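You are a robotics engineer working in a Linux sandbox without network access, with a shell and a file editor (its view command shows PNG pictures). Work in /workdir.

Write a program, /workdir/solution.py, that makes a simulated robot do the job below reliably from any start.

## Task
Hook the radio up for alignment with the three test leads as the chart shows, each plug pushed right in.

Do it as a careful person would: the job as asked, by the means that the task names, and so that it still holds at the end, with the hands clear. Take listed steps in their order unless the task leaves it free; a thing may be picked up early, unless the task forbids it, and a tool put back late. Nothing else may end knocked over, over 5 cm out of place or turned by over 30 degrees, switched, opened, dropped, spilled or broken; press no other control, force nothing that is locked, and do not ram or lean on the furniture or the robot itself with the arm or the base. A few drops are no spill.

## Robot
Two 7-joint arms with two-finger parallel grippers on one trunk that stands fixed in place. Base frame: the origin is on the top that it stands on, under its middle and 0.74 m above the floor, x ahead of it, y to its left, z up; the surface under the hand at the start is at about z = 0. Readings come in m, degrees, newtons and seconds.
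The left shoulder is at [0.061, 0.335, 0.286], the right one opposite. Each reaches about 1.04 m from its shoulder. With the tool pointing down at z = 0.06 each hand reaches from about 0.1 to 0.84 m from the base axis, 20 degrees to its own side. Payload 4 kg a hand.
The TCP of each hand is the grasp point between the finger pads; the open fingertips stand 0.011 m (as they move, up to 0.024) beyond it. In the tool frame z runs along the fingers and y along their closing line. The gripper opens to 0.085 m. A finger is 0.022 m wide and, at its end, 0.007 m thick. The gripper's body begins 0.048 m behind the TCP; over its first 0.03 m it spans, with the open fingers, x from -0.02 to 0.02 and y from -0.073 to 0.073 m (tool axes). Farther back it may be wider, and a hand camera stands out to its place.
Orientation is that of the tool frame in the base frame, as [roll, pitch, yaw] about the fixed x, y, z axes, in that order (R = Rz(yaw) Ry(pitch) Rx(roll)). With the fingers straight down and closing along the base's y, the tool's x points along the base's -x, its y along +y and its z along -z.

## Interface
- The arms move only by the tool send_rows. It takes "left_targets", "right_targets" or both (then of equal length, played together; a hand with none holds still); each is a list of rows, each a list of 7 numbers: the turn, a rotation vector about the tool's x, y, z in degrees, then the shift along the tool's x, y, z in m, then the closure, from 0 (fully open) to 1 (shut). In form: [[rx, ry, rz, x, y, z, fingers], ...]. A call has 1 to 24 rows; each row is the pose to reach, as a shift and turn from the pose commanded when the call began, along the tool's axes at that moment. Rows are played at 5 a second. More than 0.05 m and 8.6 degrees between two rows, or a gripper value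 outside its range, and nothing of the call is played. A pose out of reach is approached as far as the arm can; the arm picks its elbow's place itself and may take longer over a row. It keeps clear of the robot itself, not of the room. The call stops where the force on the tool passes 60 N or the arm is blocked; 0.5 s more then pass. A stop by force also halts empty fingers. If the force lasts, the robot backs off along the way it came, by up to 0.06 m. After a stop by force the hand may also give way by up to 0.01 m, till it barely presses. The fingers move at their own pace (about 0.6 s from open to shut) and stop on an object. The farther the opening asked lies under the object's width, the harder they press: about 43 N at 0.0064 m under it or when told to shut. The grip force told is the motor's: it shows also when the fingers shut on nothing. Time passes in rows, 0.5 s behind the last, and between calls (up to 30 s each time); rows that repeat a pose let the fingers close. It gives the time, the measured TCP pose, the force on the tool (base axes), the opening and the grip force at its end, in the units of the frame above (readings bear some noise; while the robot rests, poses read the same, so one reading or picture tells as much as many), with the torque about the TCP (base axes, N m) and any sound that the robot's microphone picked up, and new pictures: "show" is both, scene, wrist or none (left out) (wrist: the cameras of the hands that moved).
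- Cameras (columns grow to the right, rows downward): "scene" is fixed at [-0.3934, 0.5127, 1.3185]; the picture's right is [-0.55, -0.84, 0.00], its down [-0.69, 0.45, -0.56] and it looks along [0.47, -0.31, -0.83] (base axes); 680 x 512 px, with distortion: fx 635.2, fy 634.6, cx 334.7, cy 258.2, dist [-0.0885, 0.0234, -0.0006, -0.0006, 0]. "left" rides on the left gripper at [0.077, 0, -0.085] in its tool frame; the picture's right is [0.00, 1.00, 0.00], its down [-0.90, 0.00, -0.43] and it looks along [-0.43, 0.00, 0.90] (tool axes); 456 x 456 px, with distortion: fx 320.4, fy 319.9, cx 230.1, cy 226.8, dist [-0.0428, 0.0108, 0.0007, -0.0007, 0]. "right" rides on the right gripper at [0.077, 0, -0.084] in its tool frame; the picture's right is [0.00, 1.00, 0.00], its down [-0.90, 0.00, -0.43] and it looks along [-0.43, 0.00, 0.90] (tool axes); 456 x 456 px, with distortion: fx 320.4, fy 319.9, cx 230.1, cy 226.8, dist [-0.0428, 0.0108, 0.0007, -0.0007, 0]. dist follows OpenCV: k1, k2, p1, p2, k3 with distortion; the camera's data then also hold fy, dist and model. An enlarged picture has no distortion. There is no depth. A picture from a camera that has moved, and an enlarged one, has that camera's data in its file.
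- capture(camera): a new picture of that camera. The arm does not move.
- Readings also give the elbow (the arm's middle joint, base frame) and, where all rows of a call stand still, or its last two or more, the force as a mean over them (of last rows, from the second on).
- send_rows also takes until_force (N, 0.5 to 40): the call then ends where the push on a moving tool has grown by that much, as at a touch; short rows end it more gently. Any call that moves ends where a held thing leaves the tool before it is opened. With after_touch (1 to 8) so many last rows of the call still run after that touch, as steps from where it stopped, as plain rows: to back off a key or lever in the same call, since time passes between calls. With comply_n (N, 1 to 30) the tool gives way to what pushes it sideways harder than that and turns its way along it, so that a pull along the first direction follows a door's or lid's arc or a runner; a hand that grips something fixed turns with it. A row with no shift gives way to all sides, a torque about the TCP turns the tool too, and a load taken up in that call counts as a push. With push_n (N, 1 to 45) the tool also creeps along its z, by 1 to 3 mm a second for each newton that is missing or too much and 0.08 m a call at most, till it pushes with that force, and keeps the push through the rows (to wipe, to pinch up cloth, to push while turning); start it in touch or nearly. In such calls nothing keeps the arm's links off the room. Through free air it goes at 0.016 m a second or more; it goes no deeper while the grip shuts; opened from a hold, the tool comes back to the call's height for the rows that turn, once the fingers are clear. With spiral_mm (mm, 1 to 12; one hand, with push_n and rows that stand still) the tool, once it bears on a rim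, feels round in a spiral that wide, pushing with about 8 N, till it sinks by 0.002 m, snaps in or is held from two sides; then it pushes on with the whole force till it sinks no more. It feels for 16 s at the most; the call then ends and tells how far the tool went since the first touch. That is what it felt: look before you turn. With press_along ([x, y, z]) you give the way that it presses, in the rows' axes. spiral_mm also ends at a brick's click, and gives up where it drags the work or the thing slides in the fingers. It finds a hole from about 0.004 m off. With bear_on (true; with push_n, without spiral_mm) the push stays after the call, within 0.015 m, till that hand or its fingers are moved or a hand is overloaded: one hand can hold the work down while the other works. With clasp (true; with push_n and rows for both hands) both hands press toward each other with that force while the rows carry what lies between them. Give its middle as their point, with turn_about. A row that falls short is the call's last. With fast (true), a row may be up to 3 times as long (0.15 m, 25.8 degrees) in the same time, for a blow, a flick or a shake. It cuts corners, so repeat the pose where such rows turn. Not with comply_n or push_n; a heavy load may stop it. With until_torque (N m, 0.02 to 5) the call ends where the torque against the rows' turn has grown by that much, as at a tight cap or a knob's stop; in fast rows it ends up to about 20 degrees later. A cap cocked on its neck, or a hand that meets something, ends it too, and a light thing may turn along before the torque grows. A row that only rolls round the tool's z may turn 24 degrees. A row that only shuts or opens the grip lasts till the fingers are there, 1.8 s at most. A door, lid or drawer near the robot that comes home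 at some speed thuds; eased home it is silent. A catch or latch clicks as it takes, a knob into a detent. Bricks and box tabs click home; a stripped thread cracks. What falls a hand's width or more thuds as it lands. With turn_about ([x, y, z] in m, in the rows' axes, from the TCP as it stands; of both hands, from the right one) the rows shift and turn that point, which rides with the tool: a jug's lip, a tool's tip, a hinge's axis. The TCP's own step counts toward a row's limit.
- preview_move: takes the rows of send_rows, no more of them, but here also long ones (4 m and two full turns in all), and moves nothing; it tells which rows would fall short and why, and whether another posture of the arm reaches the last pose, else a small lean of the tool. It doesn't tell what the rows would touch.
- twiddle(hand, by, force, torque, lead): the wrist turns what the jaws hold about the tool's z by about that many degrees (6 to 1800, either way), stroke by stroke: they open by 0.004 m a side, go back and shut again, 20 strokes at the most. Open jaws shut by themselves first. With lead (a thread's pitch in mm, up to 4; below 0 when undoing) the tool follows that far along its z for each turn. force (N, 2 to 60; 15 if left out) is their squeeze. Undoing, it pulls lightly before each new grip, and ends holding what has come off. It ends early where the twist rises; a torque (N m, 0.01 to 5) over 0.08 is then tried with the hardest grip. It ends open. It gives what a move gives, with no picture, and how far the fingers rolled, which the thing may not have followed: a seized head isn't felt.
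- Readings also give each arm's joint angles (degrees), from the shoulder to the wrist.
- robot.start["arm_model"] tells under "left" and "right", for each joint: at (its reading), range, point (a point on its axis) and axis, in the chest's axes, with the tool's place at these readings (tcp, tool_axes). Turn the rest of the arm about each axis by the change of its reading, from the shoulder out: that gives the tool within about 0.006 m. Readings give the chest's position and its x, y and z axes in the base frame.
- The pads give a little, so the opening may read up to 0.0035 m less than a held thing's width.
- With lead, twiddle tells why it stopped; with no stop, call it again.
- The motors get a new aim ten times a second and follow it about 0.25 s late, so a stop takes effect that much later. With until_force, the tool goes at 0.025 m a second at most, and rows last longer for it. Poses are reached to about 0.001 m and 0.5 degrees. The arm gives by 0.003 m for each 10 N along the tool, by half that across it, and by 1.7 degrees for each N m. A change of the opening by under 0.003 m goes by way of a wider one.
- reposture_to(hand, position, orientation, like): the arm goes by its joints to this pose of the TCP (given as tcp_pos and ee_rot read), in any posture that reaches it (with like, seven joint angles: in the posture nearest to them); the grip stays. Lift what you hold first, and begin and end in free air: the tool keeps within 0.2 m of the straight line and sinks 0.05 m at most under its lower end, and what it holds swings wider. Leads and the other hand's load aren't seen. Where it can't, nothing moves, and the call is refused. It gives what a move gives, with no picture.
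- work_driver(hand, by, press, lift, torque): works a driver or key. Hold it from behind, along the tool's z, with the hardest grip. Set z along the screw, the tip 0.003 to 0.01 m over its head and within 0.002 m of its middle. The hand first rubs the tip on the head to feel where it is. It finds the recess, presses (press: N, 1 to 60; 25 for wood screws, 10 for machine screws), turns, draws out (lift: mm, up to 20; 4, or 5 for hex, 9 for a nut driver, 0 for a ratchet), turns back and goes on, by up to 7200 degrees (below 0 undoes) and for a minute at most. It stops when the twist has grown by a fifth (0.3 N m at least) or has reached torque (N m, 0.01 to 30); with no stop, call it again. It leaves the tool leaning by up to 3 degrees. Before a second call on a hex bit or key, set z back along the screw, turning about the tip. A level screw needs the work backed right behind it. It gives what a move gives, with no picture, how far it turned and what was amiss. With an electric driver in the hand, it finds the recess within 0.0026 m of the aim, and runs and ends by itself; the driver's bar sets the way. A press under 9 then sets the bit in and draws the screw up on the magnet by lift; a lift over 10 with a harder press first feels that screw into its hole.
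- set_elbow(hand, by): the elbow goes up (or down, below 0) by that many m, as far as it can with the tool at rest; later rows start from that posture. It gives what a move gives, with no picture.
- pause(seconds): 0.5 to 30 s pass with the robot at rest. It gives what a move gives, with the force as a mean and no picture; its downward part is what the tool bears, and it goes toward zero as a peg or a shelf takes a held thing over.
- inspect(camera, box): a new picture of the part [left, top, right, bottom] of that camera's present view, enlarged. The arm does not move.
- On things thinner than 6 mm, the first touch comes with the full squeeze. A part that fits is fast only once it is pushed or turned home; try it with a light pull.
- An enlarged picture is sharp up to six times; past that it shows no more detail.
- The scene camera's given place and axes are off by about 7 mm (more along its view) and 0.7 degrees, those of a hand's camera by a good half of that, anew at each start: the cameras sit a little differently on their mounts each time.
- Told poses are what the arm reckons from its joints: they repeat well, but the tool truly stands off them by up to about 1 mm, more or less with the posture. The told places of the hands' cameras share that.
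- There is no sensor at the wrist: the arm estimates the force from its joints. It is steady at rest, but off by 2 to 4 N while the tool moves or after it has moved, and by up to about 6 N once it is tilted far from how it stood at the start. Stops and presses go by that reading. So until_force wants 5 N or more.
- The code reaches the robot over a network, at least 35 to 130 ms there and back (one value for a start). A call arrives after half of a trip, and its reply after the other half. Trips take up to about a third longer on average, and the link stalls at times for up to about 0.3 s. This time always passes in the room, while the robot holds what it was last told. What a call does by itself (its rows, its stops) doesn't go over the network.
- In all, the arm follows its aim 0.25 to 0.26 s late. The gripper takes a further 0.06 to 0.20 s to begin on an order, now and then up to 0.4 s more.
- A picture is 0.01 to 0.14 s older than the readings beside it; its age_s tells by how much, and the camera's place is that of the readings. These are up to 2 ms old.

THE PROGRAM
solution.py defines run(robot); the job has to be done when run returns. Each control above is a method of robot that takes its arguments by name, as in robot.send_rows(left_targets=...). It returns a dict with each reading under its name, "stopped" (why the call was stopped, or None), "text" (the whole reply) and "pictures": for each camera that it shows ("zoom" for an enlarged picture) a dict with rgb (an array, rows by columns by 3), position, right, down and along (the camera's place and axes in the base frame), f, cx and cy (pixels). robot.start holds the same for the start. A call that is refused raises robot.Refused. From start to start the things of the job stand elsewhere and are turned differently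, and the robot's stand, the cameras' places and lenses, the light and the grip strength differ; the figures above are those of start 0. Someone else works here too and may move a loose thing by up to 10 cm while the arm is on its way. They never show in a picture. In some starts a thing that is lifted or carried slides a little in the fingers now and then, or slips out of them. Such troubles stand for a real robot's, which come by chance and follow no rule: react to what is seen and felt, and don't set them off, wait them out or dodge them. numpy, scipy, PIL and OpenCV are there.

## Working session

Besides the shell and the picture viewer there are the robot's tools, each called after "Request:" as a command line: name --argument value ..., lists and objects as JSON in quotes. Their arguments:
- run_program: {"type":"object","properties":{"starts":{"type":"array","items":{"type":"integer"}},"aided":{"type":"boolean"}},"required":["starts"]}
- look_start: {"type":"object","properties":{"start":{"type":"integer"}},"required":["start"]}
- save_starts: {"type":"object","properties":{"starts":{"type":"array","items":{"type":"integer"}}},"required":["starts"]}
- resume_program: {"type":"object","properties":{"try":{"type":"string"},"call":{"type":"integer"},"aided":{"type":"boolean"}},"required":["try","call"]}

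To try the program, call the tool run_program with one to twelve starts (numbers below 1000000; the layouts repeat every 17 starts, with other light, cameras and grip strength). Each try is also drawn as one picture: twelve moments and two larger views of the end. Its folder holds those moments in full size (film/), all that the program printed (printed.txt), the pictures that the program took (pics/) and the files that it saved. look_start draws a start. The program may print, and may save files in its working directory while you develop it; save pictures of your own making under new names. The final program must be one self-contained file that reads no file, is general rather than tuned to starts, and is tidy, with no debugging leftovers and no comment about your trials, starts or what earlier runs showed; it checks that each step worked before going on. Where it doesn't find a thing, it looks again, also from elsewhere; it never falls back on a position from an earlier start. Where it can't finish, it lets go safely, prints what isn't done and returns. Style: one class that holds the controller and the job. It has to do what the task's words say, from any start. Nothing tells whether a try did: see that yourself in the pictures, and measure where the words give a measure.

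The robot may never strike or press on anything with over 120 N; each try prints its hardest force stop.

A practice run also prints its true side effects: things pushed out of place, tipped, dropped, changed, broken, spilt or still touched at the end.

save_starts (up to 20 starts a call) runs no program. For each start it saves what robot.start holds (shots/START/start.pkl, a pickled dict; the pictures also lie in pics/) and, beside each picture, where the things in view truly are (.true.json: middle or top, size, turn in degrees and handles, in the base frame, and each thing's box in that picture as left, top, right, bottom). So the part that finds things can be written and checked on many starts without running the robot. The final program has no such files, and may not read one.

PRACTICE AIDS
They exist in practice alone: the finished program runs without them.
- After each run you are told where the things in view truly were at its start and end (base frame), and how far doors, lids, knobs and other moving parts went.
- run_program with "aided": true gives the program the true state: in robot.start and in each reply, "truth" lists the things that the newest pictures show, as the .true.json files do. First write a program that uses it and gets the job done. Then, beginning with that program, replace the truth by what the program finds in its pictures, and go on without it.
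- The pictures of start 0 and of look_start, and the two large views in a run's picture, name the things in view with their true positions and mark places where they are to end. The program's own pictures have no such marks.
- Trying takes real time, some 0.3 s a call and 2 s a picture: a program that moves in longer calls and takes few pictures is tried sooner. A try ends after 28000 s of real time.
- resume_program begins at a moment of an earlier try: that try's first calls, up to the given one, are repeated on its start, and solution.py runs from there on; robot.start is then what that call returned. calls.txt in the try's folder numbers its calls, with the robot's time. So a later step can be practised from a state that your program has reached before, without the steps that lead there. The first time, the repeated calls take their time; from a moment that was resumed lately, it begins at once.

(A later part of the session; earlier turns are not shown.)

View /workdir/dev/m0.png

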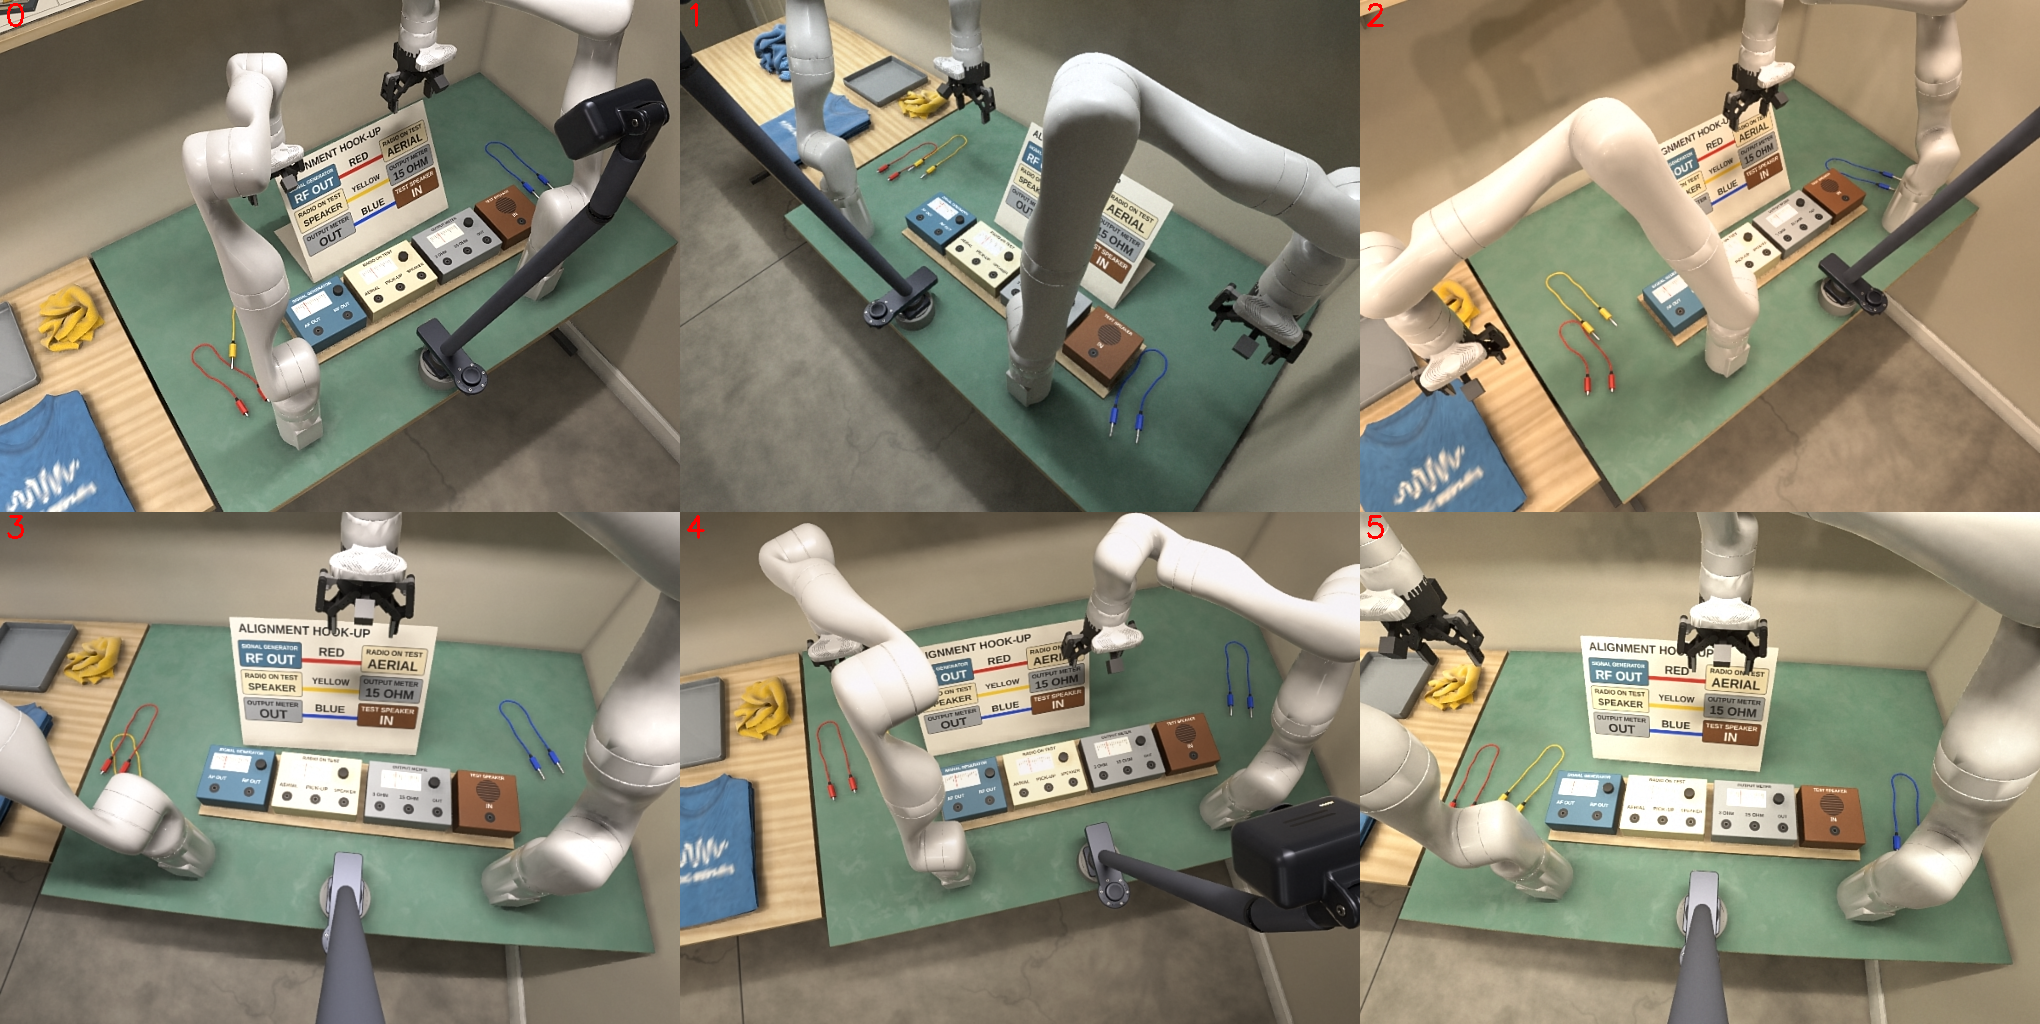

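View /workdir/dev/m1.png

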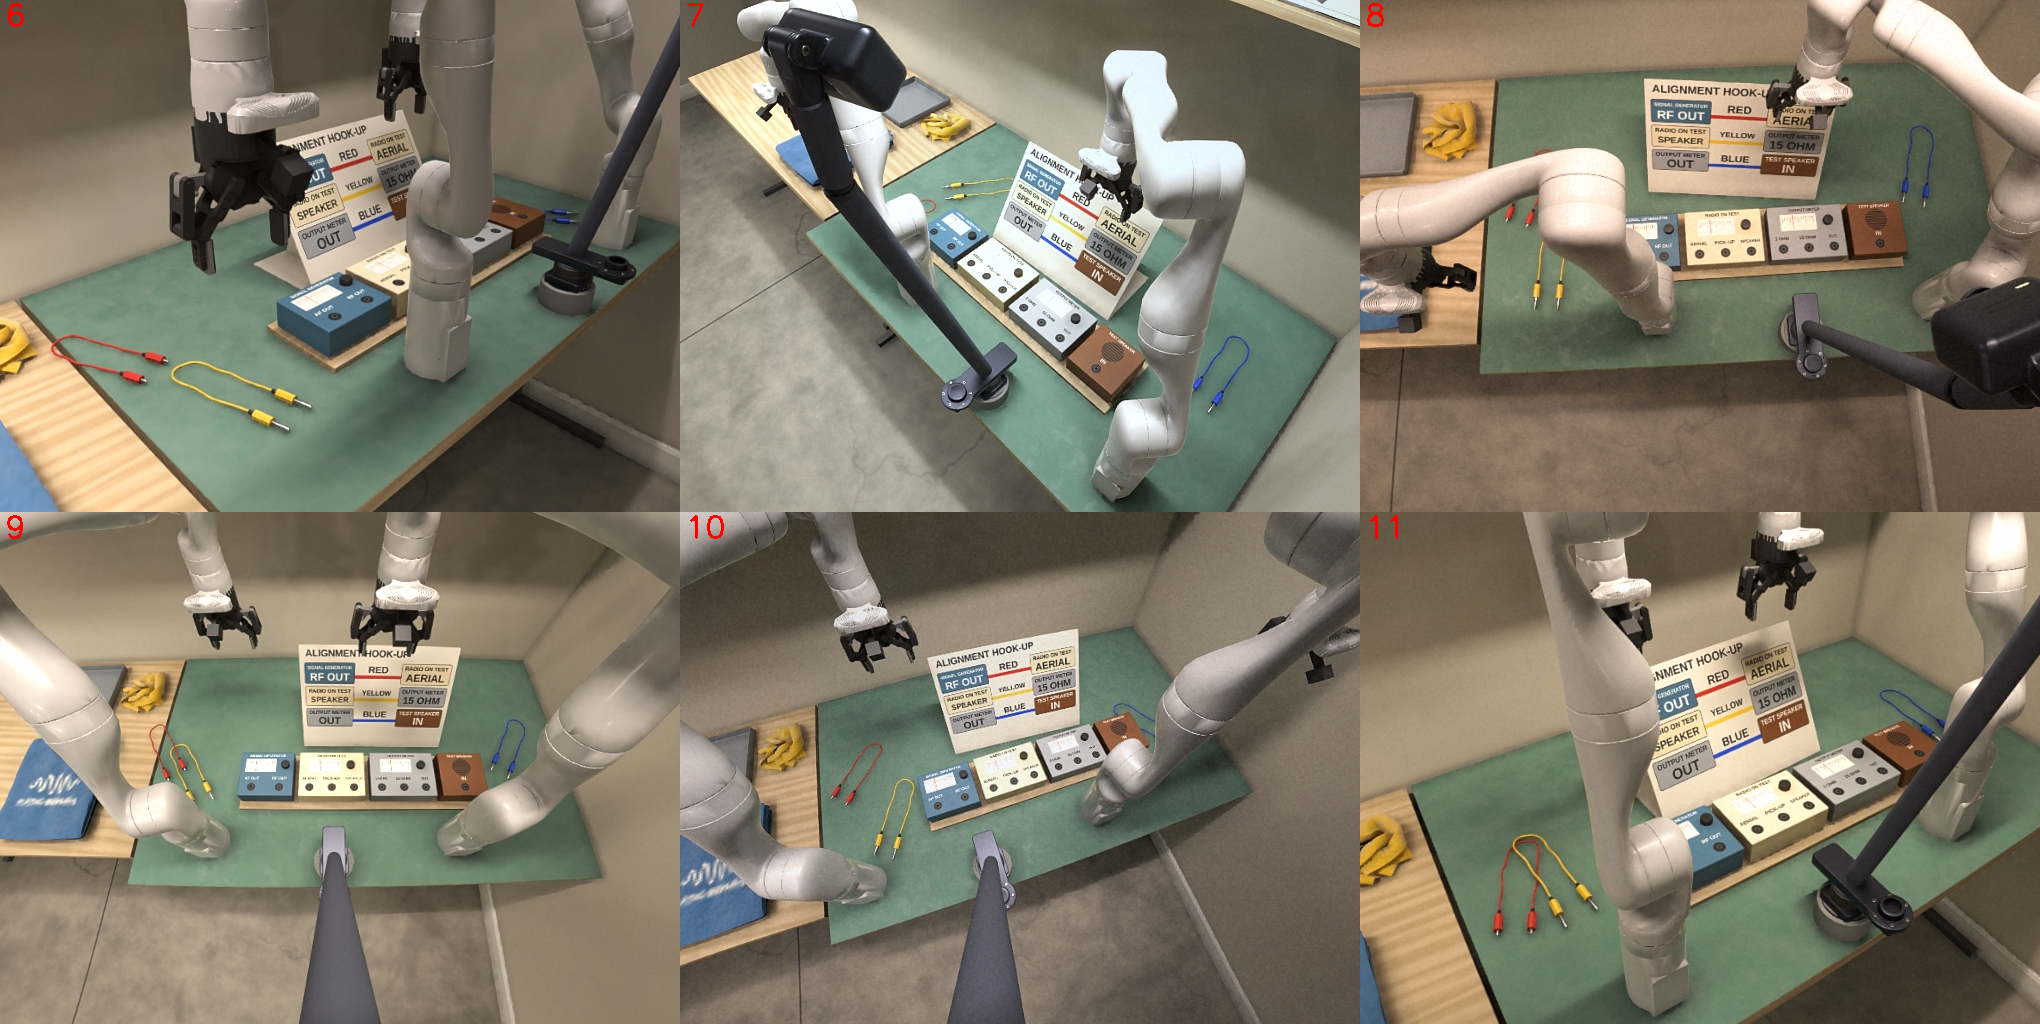

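View /workdir/dev/m2.png

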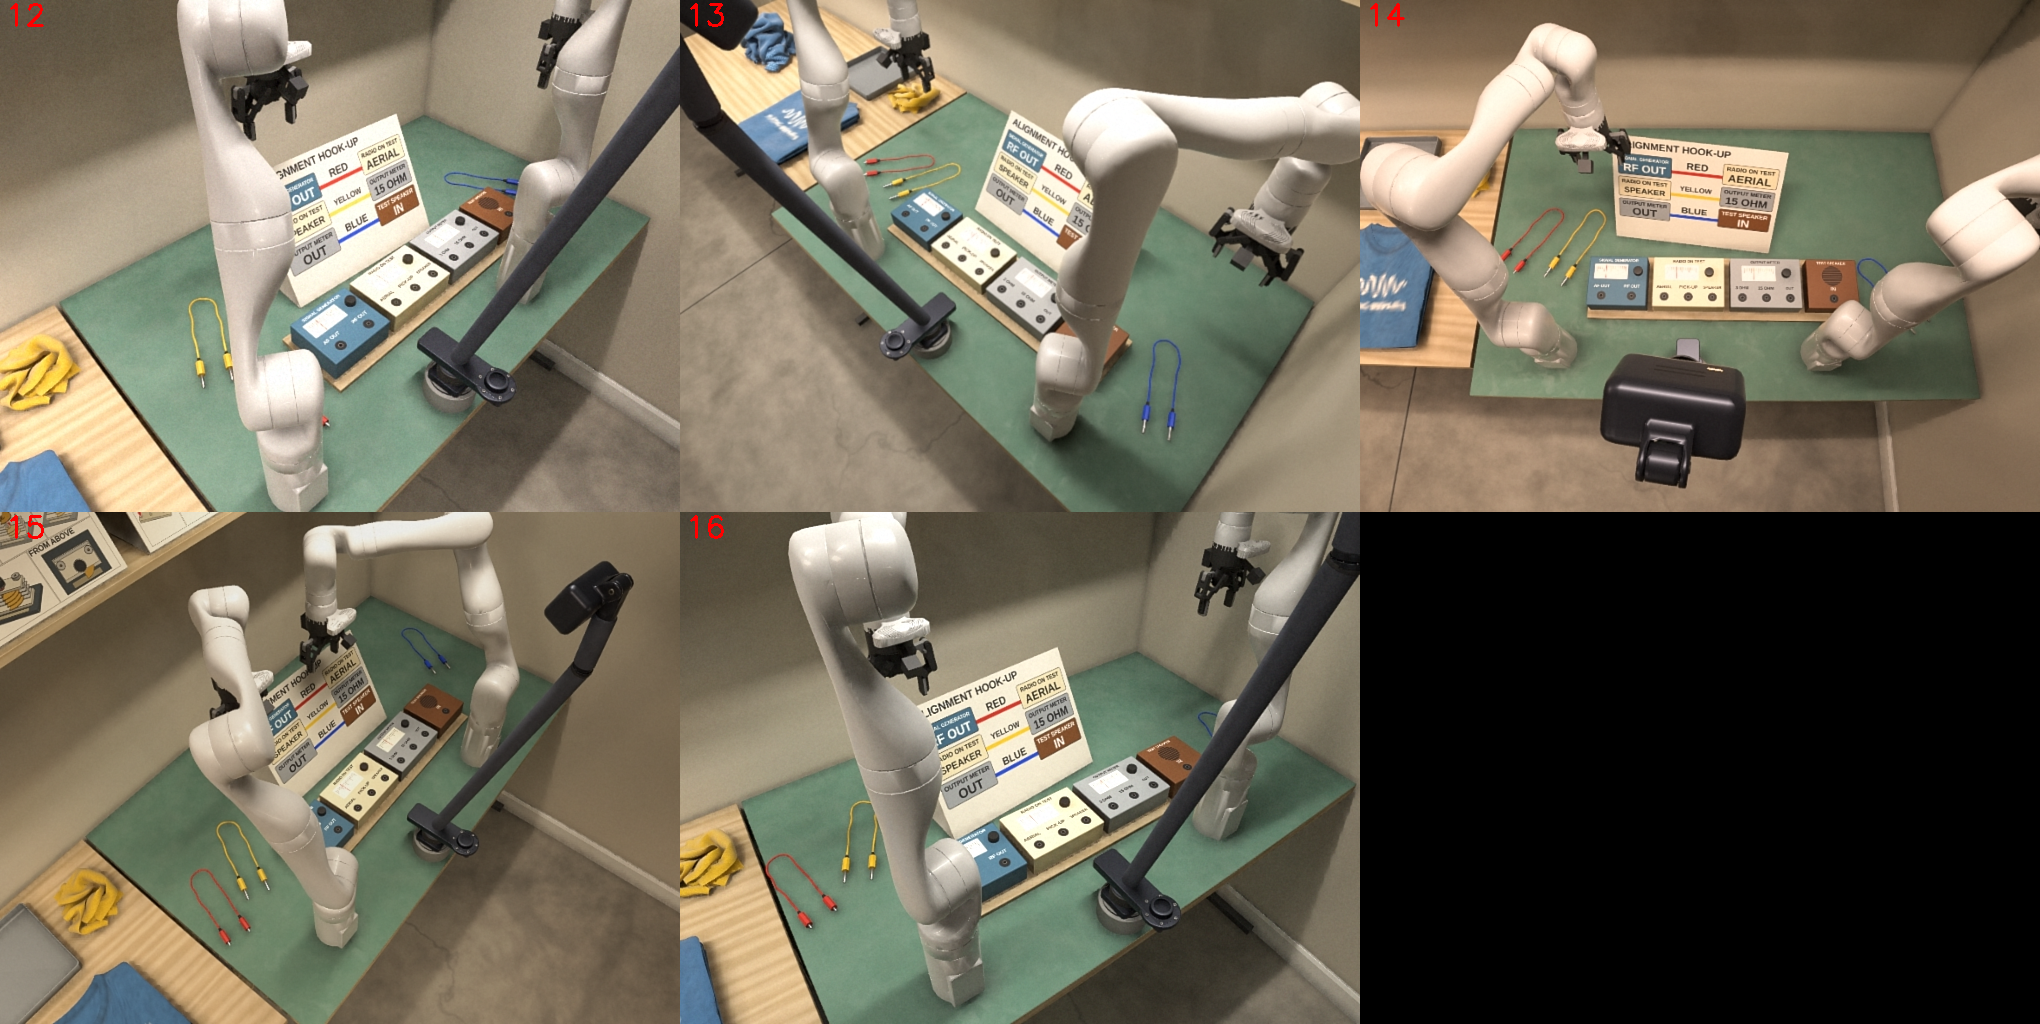

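```bash
cd /workdir; cat > dev/base.py <<'E'
import numpy as np, cv2, pickle
from scipy.spatial.transform import Rotation as Rot
def unit(v):
    v=np.asarray(v,float); return v/np.linalg.norm(v)
class B:
    def __init__(s,robot):
        s.r=robot; s.st=dict(robot.start); s.grip={'left':0.,'right':0.}; s.n=0
        for h in s.grip:
            if s.st[h+'_finger_force']>10: s.grip[h]=1.
            else: s.grip[h]=float(np.clip(1-s.st[h+'_width']/0.085,0,1))
    def pose(s,h):
        return np.array(s.st[h+'_tcp_pos'],float), Rot.from_euler('xyz',s.st[h+'_ee_rot'],degrees=True).as_matrix()
    def upd(s,rep):
        s.st.update({k:v for k,v in rep.items() if k!='pictures'}); return rep
    def move(s,h,p,R=None,g=None,step=0.04,ang=8,**kw):
        if g is not None: s.grip[h]=g
        for it in range(6):
            p0,R0=s.pose(h)
            if R is None: R=R0
            d=R0.T@(np.asarray(p)-p0); rv=Rot.from_matrix(R0.T@R).as_rotvec(degrees=True)
            n=max(1,int(np.ceil(max(np.linalg.norm(d)/step,np.linalg.norm(rv)/ang))))
            rows=[[*(rv*k/n),*(d*k/n),s.grip[h]] for k in range(1,min(n,24)+1)]
            rep=s.upd(s.r.send_rows(**{h+'_targets':[[float(x) for x in r] for r in rows]},**kw))
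            if rep['stopped']: print('STOP',rep['stopped']); break
            if n<=24: break
        p1,R1=s.pose(h)
        print('move',h,np.round(p,4),'err',np.round((p1-p)*1000,1),round(np.degrees(Rot.from_matrix(R1.T@R).magnitude()),2),'F',s.st[h+'_ft_force'],'w',s.st[h+'_width'],'q',s.st[h+'_joint angles'],'t',s.st['time'])
        return rep
    def campose(s,c,t,down):
        al=unit(np.array(t)-np.array(c)); rt=unit(np.cross(down,al)); dn=np.cross(al,rt)
        C=np.column_stack([rt,dn,al]); a=np.radians(25.5)
        M=np.array([[0,-np.cos(a),-np.sin(a)],[1,0,0],[0,-np.sin(a),np.cos(a)]])
        R=C@M.T; return np.array(c)-R@np.array([0.077,0,-0.084]),R
    def save(s,name,pic,rep=None):
        s.n+=1
        pickle.dump({'pic':pic,'st':{k:v for k,v in s.st.items() if k!='pictures'}},open(f'{name}.pkl','wb'))
        cv2.imwrite(f'{name}.png',pic['rgb'][:,:,::-1]); return pic
    def cap(s,c,name):
        rep=s.upd(s.r.capture(camera=c)); return s.save(name,rep['pictures'][c])
    def zoom(s,c,box,name):
        rep=s.upd(s.r.inspect(camera=c,box=[int(b) for b in box])); s.last=rep; return s.save(name,rep['pictures']['zoom'])
def proj(pic,P):
    q=(np.asarray(P)-pic['position'])@np.column_stack([pic['right'],pic['down'],pic['along']])
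    return np.array([q[0]/q[2]*pic['f']+pic['cx'],q[1]/q[2]*pic['f']+pic['cy']])
def boxat(uv,w,W=456,H=456):
    l=int(np.clip(uv[0]-w/2,0,W-w)); t=int(np.clip(uv[1]-w/2,0,H-w)); return [l,t,l+w,t+w]
E
cat > dev/e1.py <<'E'
def run(robot):
    b=B(robot)
    X=np.array([1.,0,0])
    rep=b.move('left',[0.3,0.2,0.35]); print(rep['text']); print(rep.keys())
    b.move('left',*b.campose([0.26,0.37,0.30],[0.26,0.37,0],X)); p=b.cap('left','a_leads')
    b.zoom('left',boxat(proj(p,[0.161,0.39,0.007]),120),'a_red'); print(b.last['text'], b.last.keys(), {k:(v if k!='rgb' else v.shape) for k,v in b.last['pictures']['zoom'].items()})
    b.zoom('left',boxat(proj(p,[0.27,0.35,0.007]),120),'a_yel')
    z=b.zoom('left',[0,0,456,456],'a_full'); print({k:(v if k!='rgb' else v.shape) for k,v in z.items()})
    b.move('left',*b.campose([0.2,0.07,0.33],[0.22,0.07,0],X)); p=b.cap('left','b_board')
    b.zoom('left',[0,0,456,456],'b_full')
    b.zoom('left',boxat(proj(p,[0.2,0.12,0.08]),76),'b_rf')
    b.zoom('left',boxat(proj(p,[0.2,-0.08,0.08]),76),'b_spk')
    b.move('left',*b.campose([0.26,0.37,0.30],[0.26,0.37,0],X))
    b.move('right',*b.campose([0.25,-0.28,0.40],[0.22,-0.28,0],X)); p=b.cap('right','c_board')
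    b.zoom('right',[0,0,456,456],'c_full')
    b.zoom('right',boxat(proj(p,[0.19,-0.22,0.08]),76),'c_15')
    b.zoom('right',boxat(proj(p,[0.19,-0.39,0.068]),76),'c_in')
    z=b.zoom('scene',[0,0,680,512],'s_full'); print({k:(v if k!='rgb' else v.shape) for k,v in z.items()})
    z=b.zoom('scene',[270,180,540,370],'s_board'); print({k:(v if k!='rgb' else v.shape) for k,v in z.items()})
E
cat dev/base.py dev/e1.py > solution.py
```

```text
(no output)
```

Request:
run_program --starts '[0]' --aided true

```text
start 0: the program ran to its end; ended at 11 s after 19 calls; force stops 0; side effects: none; picture: runs/003_start0/film.png
truly, at the start (base frame, m): red test lead middle [0.27, 0.414, 0.003]; red plug middle [0.16, 0.415, 0.007], turned -88.0 degrees; red plug middle [0.162, 0.36, 0.007], turned -88.0 degrees; yellow test lead middle [0.376, 0.29, 0.003]; yellow plug middle [0.282, 0.374, 0.007], turned -120.0 degrees; yellow plug middle [0.254, 0.326, 0.007], turned -119.0 degrees; blue test lead middle [0.402, -0.556, 0.003]; blue plug middle [0.279, -0.527, 0.007], turned -91.0 degrees; blue plug middle [0.278, -0.582, 0.007], turned -91.0 degrees; signal generator middle [0.239, 0.155, 0.046], turned -91.0 degrees; hook-up chart middle [0.446, -0.091, 0.133], turned -89.0 degrees; portable radio middle [0.234, -0.025, 0.046], turned -91.0 degrees; output meter middle [0.229, -0.22, 0.046], turned -91.0 degrees; test board middle [0.232, -0.113, 0.006], turned -91.0 degrees; test speaker middle [0.225, -0.39, 0.04], turned -91.0 degrees
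truly, at the end (base frame, m): red test lead middle [0.27, 0.414, 0.003]; red plug middle [0.16, 0.415, 0.007], turned -88.0 degrees; red plug middle [0.162, 0.36, 0.007], turned -88.0 degrees; yellow test lead middle [0.376, 0.29, 0.003]; yellow plug middle [0.282, 0.374, 0.007], turned -120.0 degrees; yellow plug middle [0.254, 0.326, 0.007], turned -119.0 degrees; blue test lead middle [0.402, -0.556, 0.003]; blue plug middle [0.279, -0.527, 0.007], turned -91.0 degrees; blue plug middle [0.278, -0.582, 0.007], turned -91.0 degrees; output meter middle [0.229, -0.22, 0.046], turned -91.0 degrees; signal generator middle [0.239, 0.155, 0.046], turned -91.0 degrees; test speaker middle [0.225, -0.39, 0.04], turned -91.0 degrees; hook-up chart middle [0.446, -0.091, 0.133], turned -89.0 degrees; test board middle [0.232, -0.113, 0.006], turned -91.0 degrees; portable radio middle [0.234, -0.025, 0.046], turned -91.0 degrees; yellow polishing cloth middle [0.569, 0.661, 0.017], its own corners [[0.551, 0.666, 0.001], [0.525, 0.591, 0.001], [0.628, 0.652, 0.001], [0.66, 0.713, 0.001]], 22% lying open
12, 0.14, 0.07]
right_width: 0.0851
right_finger_force: 0.0
right_joint angles: [-15.4, 15.0, -49.1, 80.8, 11.3, 89.2, 147.2]
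right_elbow: [0.1579, -0.3649, 0.6938]
left joints allow a turn about the tool's z of: [20.0, -360.0]
chest position: [-0.0001, -0.0, 0.2859]
chest axes: [[1.0, 0.0, 0.0], [0.0, 1.0, 0.0], [0.0, 0.0, 1.0]]
dict_keys(['stopped', 'text', 'time', 'left_tcp_pos', 'left_ee_rot', 'left_ft_force', 'left_ft_torque', 'left_width', 'left_finger_force', 'left_joint angles', 'left_elbow', 'right_tcp_pos', 'right_ee_rot', 'right_ft_force', 'right_ft_torque', 'right_width', 'right_finger_force', 'right_joint angles', 'right_elbow', "left joints allow a turn about the tool's z of", 'chest position', 'chest axes', 'truth', 'pictures'])
move left [0.2933 0.37   0.191 ] err [ 0.8  0.2 -0.3] 0.2 F [1.8, 0.2, 0.2] w 0.0851 q [-25.8, 21.6, -25.4, 112.7, 9.5, 73.8, 175.2] t 4.1
3.71 times; it has an f, cx and cy of its own dict_keys(['stopped', 'text', '3.71 times; it has an f, cx and cy of its own', 'truth', 'pictures']) {'position': array([0.2613, 0.3698, 0.2989]), 'right': array([8.e-04, 1.e+00, 4.e-04]), 'down': array([ 1.0e+00, -8.0e-04, -1.9e-03]), 'along': array([-1.9e-03,  4.0e-04, -1.0e+00]), 'f': 1189.6, 'cx': 144.9, 'cy': 641.4, 'age_s': 0.046, 'rgb': (456, 456, 3)}
{'position': array([0.2612, 0.3696, 0.2989]), 'right': array([0.0013, 1.    , 0.0011]), 'down': array([ 1.    , -0.0013, -0.0013]), 'along': array([-0.0013,  0.0011, -1.    ]), 'f': 308.8, 'cx': 229.5, 'cy': 227.2, 'age_s': 0.042, 'rgb': (456, 456, 3)}
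move left [0.2399 0.07   0.2232] err [-1.  -0.4 -0. ] 0.47 F [1.0, 0.8, -2.2] w 0.0851 q [12.9, 23.4, -39.1, 104.2, -2.3, 71.6, 129.6] t 6.5
move left [0.2933 0.37   0.191 ] err [-0.3  0.5 -1.7] 0.91 F [1.2, -0.9, 0.8] w 0.0851 q [-27.3, 21.6, -26.1, 113.0, 9.1, 73.3, 175.9] t 8.9
move right [ 0.2751 -0.28    0.2888] err [-0.3 -0.1  0.4] 0.17 F [1.3, -0.9, -0.7] w 0.0851 q [-28.7, 18.0, -46.5, 102.8, 3.1, 93.1, 159.5] t 10.5
{'position': array([-0.3934,  0.5127,  1.3185]), 'right': array([-0.5461, -0.8377,  0.    ]), 'down': array([-0.6929,  0.4517, -0.562 ]), 'along': array([ 0.4708, -0.3069, -0.8272]), 'f': 611.2, 'cx': 333.9, 'cy': 258.4, 'age_s': 0.09, 'rgb': (513, 680, 3)}
{'position': array([-0.3934,  0.5127,  1.3185]), 'right': array([-0.5461, -0.8377,  0.    ]), 'down': array([-0.6929,  0.4517, -0.562 ]), 'along': array([ 0.4708, -0.3069, -0.8272]), 'f': 1582.8, 'cx': 161.8, 'cy': 213.8, 'age_s': 0.094, 'rgb': (513, 680, 3)}
```

```bash
cd /workdir; ls runs/003_start0 runs/003_start0/*/ | head -70 | tr '\n' ' '; cat runs/003_start0/calls.txt | cut -c1-200| head -5; head -30 runs/003_start0/printed.txt | cut -c1-200; cat > dev/tile.py <<'E'
import sys, cv2, numpy as np
out=sys.argv[1]; nc=int(sys.argv[2]); sz=int(sys.argv[3]); ims=[]
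for f in sys.argv[4:]:
    im=cv2.imread(f); s=sz/max(im.shape[:2]); im=cv2.resize(im,None,fx=s,fy=s,interpolation=cv2.INTER_AREA if s<1 else cv2.INTER_CUBIC)
    cv2.putText(im,f.split('/')[-1][:-4],(3,14),0,0.5,(255,0,255),1); ims.append(im)
H=max(i.shape[0] for i in ims); W=max(i.shape[1] for i in ims)
ims=[np.pad(i,((0,H-i.shape[0]),(0,W-i.shape[1]),(0,0))) for i in ims]
while len(ims)%nc: ims.append(np.zeros_like(ims[0]))
cv2.imwrite(out,np.vstack([np.hstack(ims[i:i+nc]) for i in range(0,len(ims),nc)]))
E
cd runs/003_start0; D=$(dirname $(find . -name a_leads.png)); cd $D; python3 /workdir/dev/tile.py /workdir/dev/v.png 3 456 a_leads.png a_red.png a_yel.png b_board.png b_rf.png b_spk.png c_board.png c_15.png c_in.png
```

```text
runs/003_start0: a_full.pkl a_full.png a_leads.pkl a_leads.png a_red.pkl a_red.png a_yel.pkl a_yel.png b_board.pkl b_board.png b_full.pkl b_full.png b_rf.pkl b_rf.png b_spk.pkl b_spk.png c_15.pkl c_15.png c_board.pkl c_board.png c_full.pkl c_full.png c_in.pkl c_in.png calls.txt film film.png pics printed.txt s_board.pkl s_board.png s_full.pkl s_full.png solution.py  runs/003_start0/film/: 00_0s.png 01_0s.png 02_0s.png 03_6s.png 04_6s.png 05_6s.png 06_6s.png 07_6s.png 08_6s.png 09_11s.png 10_11s.png 11_11s.png  runs/003_start0/pics/: 000_left.json 000_left.png 000_right.json 000_right.png 000_scene.json 000_scene.png 003_left.json 003_left.png 004_zoom.json 004_zoom.png 005_zoom.json 005_zoom.png 006_zoom.json 006_zoom.png 009_left.json 009_left.png 010_zoom.json 010_zoom.png 011_zoom.json 1 2.1 s send_rows
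2 4.1 s send_rows
3 4.1 s capture
4 4.2 s inspect
5 4.3 s inspect
move left [0.3  0.2  0.35] err [ 0.6 -0.4  0. ] 0.0 F [1.2, -0.1, -1.5] w 0.0851 q [1.2, -4.9, -24.1, 102.8, -2.0, 81.8, 155.0] t 2.1
time: 2.1
left_tcp_pos: [0.3006, 0.1996, 0.35]
left_ee_rot: [180.0, 0.0, -179.9]
left_ft_force: [1.2, -0.1, -1.5]
left_ft_torque: [-0.04, 0.24, -0.18]
left_width: 0.0851
left_finger_force: 0.1
left_joint angles: [1.2, -4.9, -24.1, 102.8, -2.0, 81.8, 155.0]
left_elbow: [0.021, 0.337, 0.705]
right_tcp_pos: [0.4193, -0.1888, 0.3813]
right_ee_rot: [180.0, 0.0, -180.0]
right_ft_force: [1.4, -1.0, 0.7]
right_ft_torque: [0.12, 0.14, 0.07]
right_width: 0.0851
right_finger_force: 0.0
right_joint angles: [-15.4, 15.0, -49.1, 80.8, 11.3, 89.2, 147.2]
right_elbow: [0.1579, -0.3649, 0.6938]
left joints allow a turn about the tool's z of: [20.0, -360.0]
chest position: [-0.0001, -0.0, 0.2859]
chest axes: [[1.0, 0.0, 0.0], [0.0, 1.0, 0.0], [0.0, 0.0, 1.0]]
dict_keys(['stopped', 'text', 'time', 'left_tcp_pos', 'left_ee_rot', 'left_ft_force', 'left_ft_torque', 'left_width', 'left_finger_force', 'left_joint angles', 'left_elbow', 'right_tcp_pos', 'right_ee
move left [0.2933 0.37   0.191 ] err [ 0.8  0.2 -0.3] 0.2 F [1.8, 0.2, 0.2] w 0.0851 q [-25.8, 21.6, -25.4, 112.7, 9.5, 73.8, 175.2] t 4.1
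3.71 times; it has an f, cx and cy of its own dict_keys(['stopped', 'text', '3.71 times; it has an f, cx and cy of its own', 'truth', 'pictures']) {'position': array([0.2613, 0.3698, 0.2989]), 'right'
{'position': array([0.2612, 0.3696, 0.2989]), 'right': array([0.0013, 1.    , 0.0011]), 'down': array([ 1.    , -0.0013, -0.0013]), 'along': array([-0.0013,  0.0011, -1.    ]), 'f': 308.8, 'cx': 229.5
move left [0.2399 0.07   0.2232] err [-1.  -0.4 -0. ] 0.47 F [1.0, 0.8, -2.2] w 0.0851 q [12.9, 23.4, -39.1, 104.2, -2.3, 71.6, 129.6] t 6.5
move left [0.2933 0.37   0.191 ] err [-0.3  0.5 -1.7] 0.91 F [1.2, -0.9, 0.8] w 0.0851 q [-27.3, 21.6, -26.1, 113.0, 9.1, 73.3, 175.9] t 8.9
move right [ 0.2751 -0.28    0.2888] err [-0.3 -0.1  0.4] 0.17 F [1.3, -0.9, -0.7] w 0.0851 q [-28.7, 18.0, -46.5, 102.8, 3.1, 93.1, 159.5] t 10.5
{'position': array([-0.3934,  0.5127,  1.3185]), 'right': array([-0.5461, -0.8377,  0.    ]), 'down': array([-0.6929,  0.4517, -0.562 ]), 'along': array([ 0.4708, -0.3069, -0.8272]), 'f': 611.2, 'cx':
{'position': array([-0.3934,  0.5127,  1.3185]), 'right': array([-0.5461, -0.8377,  0.    ]), 'down': array([-0.6929,  0.4517, -0.562 ]), 'along': array([ 0.4708, -0.3069, -0.8272]), 'f': 1582.8, 'cx'
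```

View /workdir/dev/v.png

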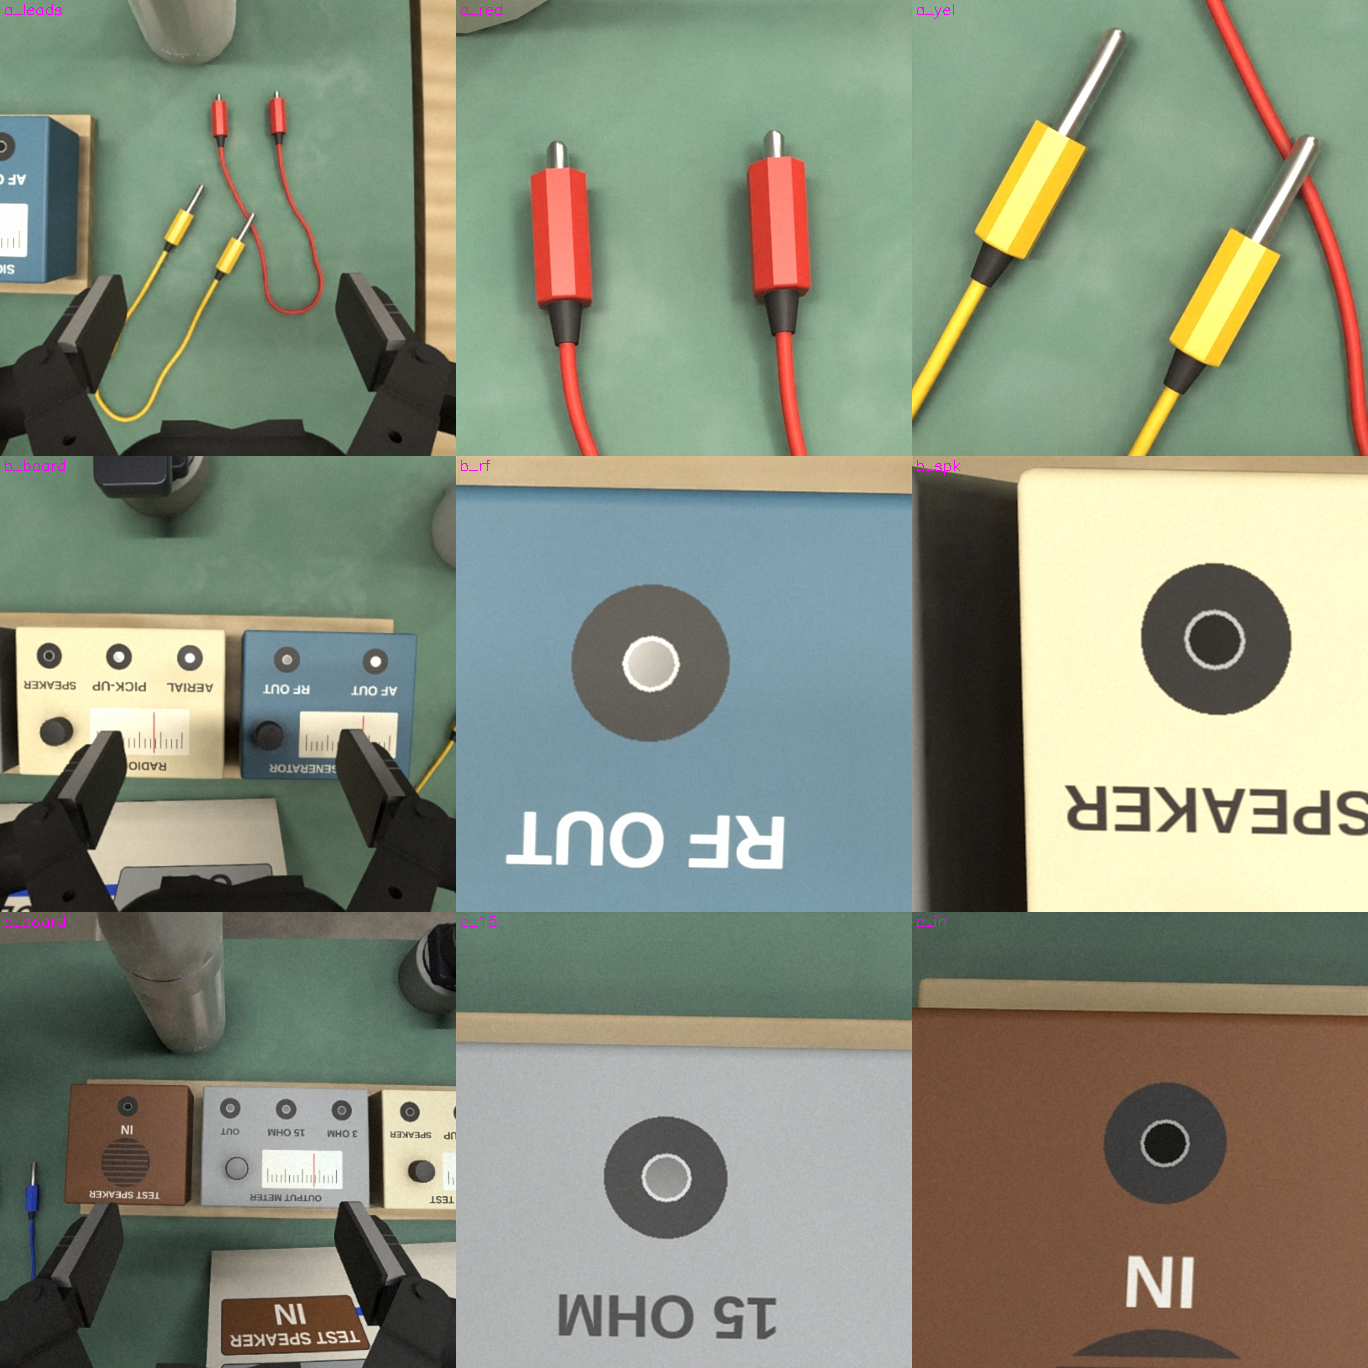

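```bash
cd /workdir; cat > dev/ortho.py <<'E'
import pickle, numpy as np, cv2, json
def project(pic,P):
    q=(np.asarray(P,float)-pic['position'])@np.column_stack([pic['right'],pic['down'],pic['along']])
    x=q[...,0]/q[...,2]; y=q[...,1]/q[...,2]
    if 'dist' in pic:
        k1,k2,p1,p2,k3=pic['dist']; r2=x*x+y*y; s=1+k1*r2+k2*r2*r2
        x,y=x*s+2*p1*x*y+p2*(r2+2*x*x),y*s+p1*(r2+2*y*y)+2*p2*x*y
    return np.stack([x*pic['f']+pic['cx'],y*pic.get('fy',pic['f'])+pic['cy']],-1)
def back(pic,uv,z):
    d=pic['along']+pic['right']*(uv[0]-pic['cx'])/pic['f']+pic['down']*(uv[1]-pic['cy'])/pic['f']
    return pic['position']+d*(z-pic['position'][2])/d[2]
def ortho(pic,x0,x1,y0,y1,z,res):
    X,Y=np.meshgrid(np.arange(x1,x0,-res),np.arange(y1,y0,-res),indexing='ij')
    uv=project(pic,np.stack([X,Y,X*0+z],-1)).astype(np.float32)
    return cv2.remap(pic['rgb'],uv[...,0],uv[...,1],cv2.INTER_LINEAR)
if __name__=='__main__':
    ims=[]
    for i in range(16):
        s=pickle.load(open(f'shots/{i}/start.pkl','rb'))
        im=ortho(s['pictures']['scene'],-0.2,0.9,-1.1,1.0,0,0.005)[:,:,::-1].copy()
        for y in (-1,-.8,-.6,0,.6,.8): cv2.line(im,(int((1-y)/.005),0),(int((1-y)/.005),300),(255,0,255),1)
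        for x in (0,.7): cv2.line(im,(0,int((.9-x)/.005)),(500,int((.9-x)/.005)),(255,0,255),1)
        cv2.putText(im,str(i),(5,25),0,.8,(0,0,255),2); ims.append(im)
    cv2.imwrite('dev/v.png',np.vstack([np.hstack(ims[r*4:r*4+4]) for r in range(4)]))
    L=lambda n: pickle.load(open(f'runs/003_start0/{n}.pkl','rb'))['pic']
    p=L('a_red')
    for uv in [(101,141),(102,173),(108,303),(110,344),(75,174),(129,173),(92,160),(111,160)]: print('red',back(p,uv,.007).round(4))
    p=L('a_yel')
    for uv in [(207,29),(149,133),(89,248),(69,283),(124,120),(174,146)]: print('yel',back(p,uv,.007).round(4))
    p=L('b_rf')
    for uv in [(115,207),(274,207),(166,207),(223,207),(195,207),(195,33)]: print('rf',back(p,uv,.08).round(4))
    p=L('b_spk')
    for uv in [(229,183),(379,183),(272,183),(333,183),(303,183)]: print('spk',back(p,uv,.08).round(4))
    print(back(L('c_15'),(210,265),.08),back(L('c_in'),(253,231),.068))
E
python3 dev/ortho.py; grep -E "test board|chart" dev/layouts.txt | awk '{$1=$1};1' | cut -c1-70 | sort | tr '\n' ';'; grep plug dev/layouts.txt | tr -d '[],' | awk '{print $1,$3,$4,$9}' | sort | awk '{a[$1]=a[$1]" ("$2","$3","$4")"} END{for(k in a)print k,a[k]}' | sed 's/\.0)/)/g'
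```

```text
red [0.1379 0.3592 0.007 ]
red [0.1457 0.3595 0.007 ]
red [0.1777 0.3609 0.007 ]
red [0.1877 0.3614 0.007 ]
red [0.146  0.3528 0.007 ]
red [0.1457 0.3661 0.007 ]
red [0.1425 0.357  0.007 ]
red [0.1425 0.3617 0.007 ]
yel [0.2221 0.3447 0.007 ]
yel [0.2471 0.3307 0.007 ]
yel [0.2749 0.3162 0.007 ]
yel [0.2833 0.3114 0.007 ]
yel [0.244  0.3247 0.007 ]
yel [0.2503 0.3367 0.007 ]
rf [0.1966 0.1043 0.08  ]
rf [0.1966 0.125  0.08  ]
rf [0.1966 0.1109 0.08  ]
rf [0.1966 0.1183 0.08  ]
rf [0.1966 0.1147 0.08  ]
rf [0.1741 0.1144 0.08  ]
spk [ 0.1931 -0.0811  0.08  ]
spk [ 0.1931 -0.0609  0.08  ]
spk [ 0.1931 -0.0753  0.08  ]
spk [ 0.1931 -0.0671  0.08  ]
spk [ 0.1931 -0.0712  0.08  ]
[ 0.19549865 -0.22368989  0.08      ] [ 0.19018213 -0.38743308  0.068     ]
hook-up chart [0.435, -0.148, 0.133] [0.42, 0.193, 0.265] -93.0;hook-up chart [0.436, 0.136, 0.133] [0.42, 0.193, 0.265] -88.0;hook-up chart [0.439, 0.123, 0.133] [0.42, 0.193, 0.265] -89.0;hook-up chart [0.44, -0.143, 0.133] [0.42, 0.193, 0.265] -91.0;hook-up chart [0.44, 0.068, 0.133] [0.42, 0.193, 0.265] -89.0;hook-up chart [0.444, 0.036, 0.133] [0.42, 0.193, 0.265] -91.0;hook-up chart [0.444, 0.137, 0.133] [0.42, 0.193, 0.265] -91.0;hook-up chart [0.446, -0.091, 0.133] [0.42, 0.193, 0.265] -89.0;hook-up chart [0.446, -0.121, 0.133] [0.42, 0.193, 0.265] -91.0;hook-up chart [0.448, -0.016, 0.133] [0.42, 0.193, 0.265] -97.0;hook-up chart [0.448, -0.056, 0.133] [0.42, 0.193, 0.265] -87.0;hook-up chart [0.449, -0.078, 0.133] [0.42, 0.193, 0.265] -93.0;hook-up chart [0.449, 0.125, 0.133] [0.42, 0.193, 0.265] -96.0;hook-up chart [0.45, -0.2, 0.133] [0.42, 0.193, 0.265] -93.0;hook-up chart [0.453, -0.021, 0.133] [0.42, 0.193, 0.265] -85.0;hook-up chart [0.453, 0.086, 0.133] [0.42, 0.193, 0.265] -92.0;test board [0.225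, 0.007, 0.006] [0.7, 0.17, 0.012] -90.0;test board [0.227, -0.01, 0.006] [0.7, 0.17, 0.012] -91.0;test board [0.227, 0.078, 0.006] [0.7, 0.17, 0.012] -89.0;test board [0.23, -0.009, 0.006] [0.7, 0.17, 0.012] -89.0;test board [0.23, -0.083, 0.006] [0.7, 0.17, 0.012] -90.0;test board [0.23, 0.055, 0.006] [0.7, 0.17, 0.012] -90.0;test board [0.23, 0.12, 0.006] [0.7, 0.17, 0.012] -90.0;test board [0.232, -0.113, 0.006] [0.7, 0.17, 0.012] -91.0;test board [0.233, -0.106, 0.006] [0.7, 0.17, 0.012] -91.0;test board [0.235, 0.117, 0.006] [0.7, 0.17, 0.012] -90.0;test board [0.236, -0.086, 0.006] [0.7, 0.17, 0.012] -90.0;red  (0.111,0.622,-113) (0.124,0.218,-87) (0.133,0.673,-113) (0.16,0.415,-88) (0.162,0.36,-88) (0.167,0.576,-120) (0.194,0.566,-93) (0.195,0.624,-120) (0.197,0.621,-93) (0.233,0.458,-105) (0.243,0.556,-125) (0.247,0.511,-105) (0.249,0.554,-102) (0.251,0.602,-102) (0.257,0.509,-56) (0.264,0.485,-89) (0.265,0.452,-114) (0.266,0.43,-89) (0.275,0.601,-125) (0.284,0.462,-125) (0.29,0.465,-55) (0.291,0.502,-112) (0.31,0.602,-82) (0.316,0.507,-125) (0.317,0.641,-109) (0.318,0.548,-82) (0.321,0.519,-79) (0.322,0.354,-129) (0.331,0.465,-79) (0.335,0.693,-109) (0.351,0.705,-67) (0.357,0.397,-129) (0.373,0.654,-67)
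yellow  (0.116,0.563,-94) (0.12,0.618,-94) (0.129,0.612,-76) (0.134,0.241,-116) (0.143,0.558,-76) (0.152,0.526,-61) (0.158,0.291,-116) (0.176,0.412,-57) (0.196,0.455,-115) (0.206,0.366,-57) (0.22,0.504,-115) (0.245,0.42,-109) (0.254,0.326,-119) (0.26,0.325,-118) (0.26,0.407,-91) (0.263,0.472,-109) (0.264,0.351,-84) (0.277,0.342,-114) (0.282,0.374,-120) (0.286,0.374,-118) (0.299,0.392,-114) (0.308,0.546,-84) (0.314,0.492,-84) (0.327,0.473,-75) (0.329,0.27,-115) (0.341,0.42,-75) (0.347,0.419,-85) (0.353,0.32,-115) (0.353,0.365,-83) (0.36,0.545,-121) (0.372,0.358,-115) (0.389,0.592,-121) (0.396,0.408,-115)
blue  (0.117,-0.516,-63) (0.135,-0.568,-54) (0.142,-0.565,-63) (0.167,-0.415,-64) (0.167,-0.613,-54) (0.17,-0.592,-115) (0.174,-0.349,-54) (0.175,-0.432,-99) (0.191,-0.478,-64) (0.192,-0.464,-64) (0.194,-0.542,-115) (0.194,-0.647,-57) (0.206,-0.393,-54) (0.215,-0.528,-64) (0.224,-0.693,-57) (0.26,-0.648,-62) (0.266,-0.548,-122) (0.266,-0.596,-97) (0.273,-0.541,-97) (0.278,-0.582,-91) (0.279,-0.527,-91) (0.286,-0.697,-62) (0.295,-0.502,-122) (0.313,-0.514,-108) (0.33,-0.462,-108) (0.332,-0.362,-108) (0.336,-0.599,-117) (0.342,-0.44,-68) (0.349,-0.31,-108) (0.349,-0.34,-88) (0.351,-0.395,-88) (0.361,-0.55,-117) (0.363,-0.491,-68)
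```

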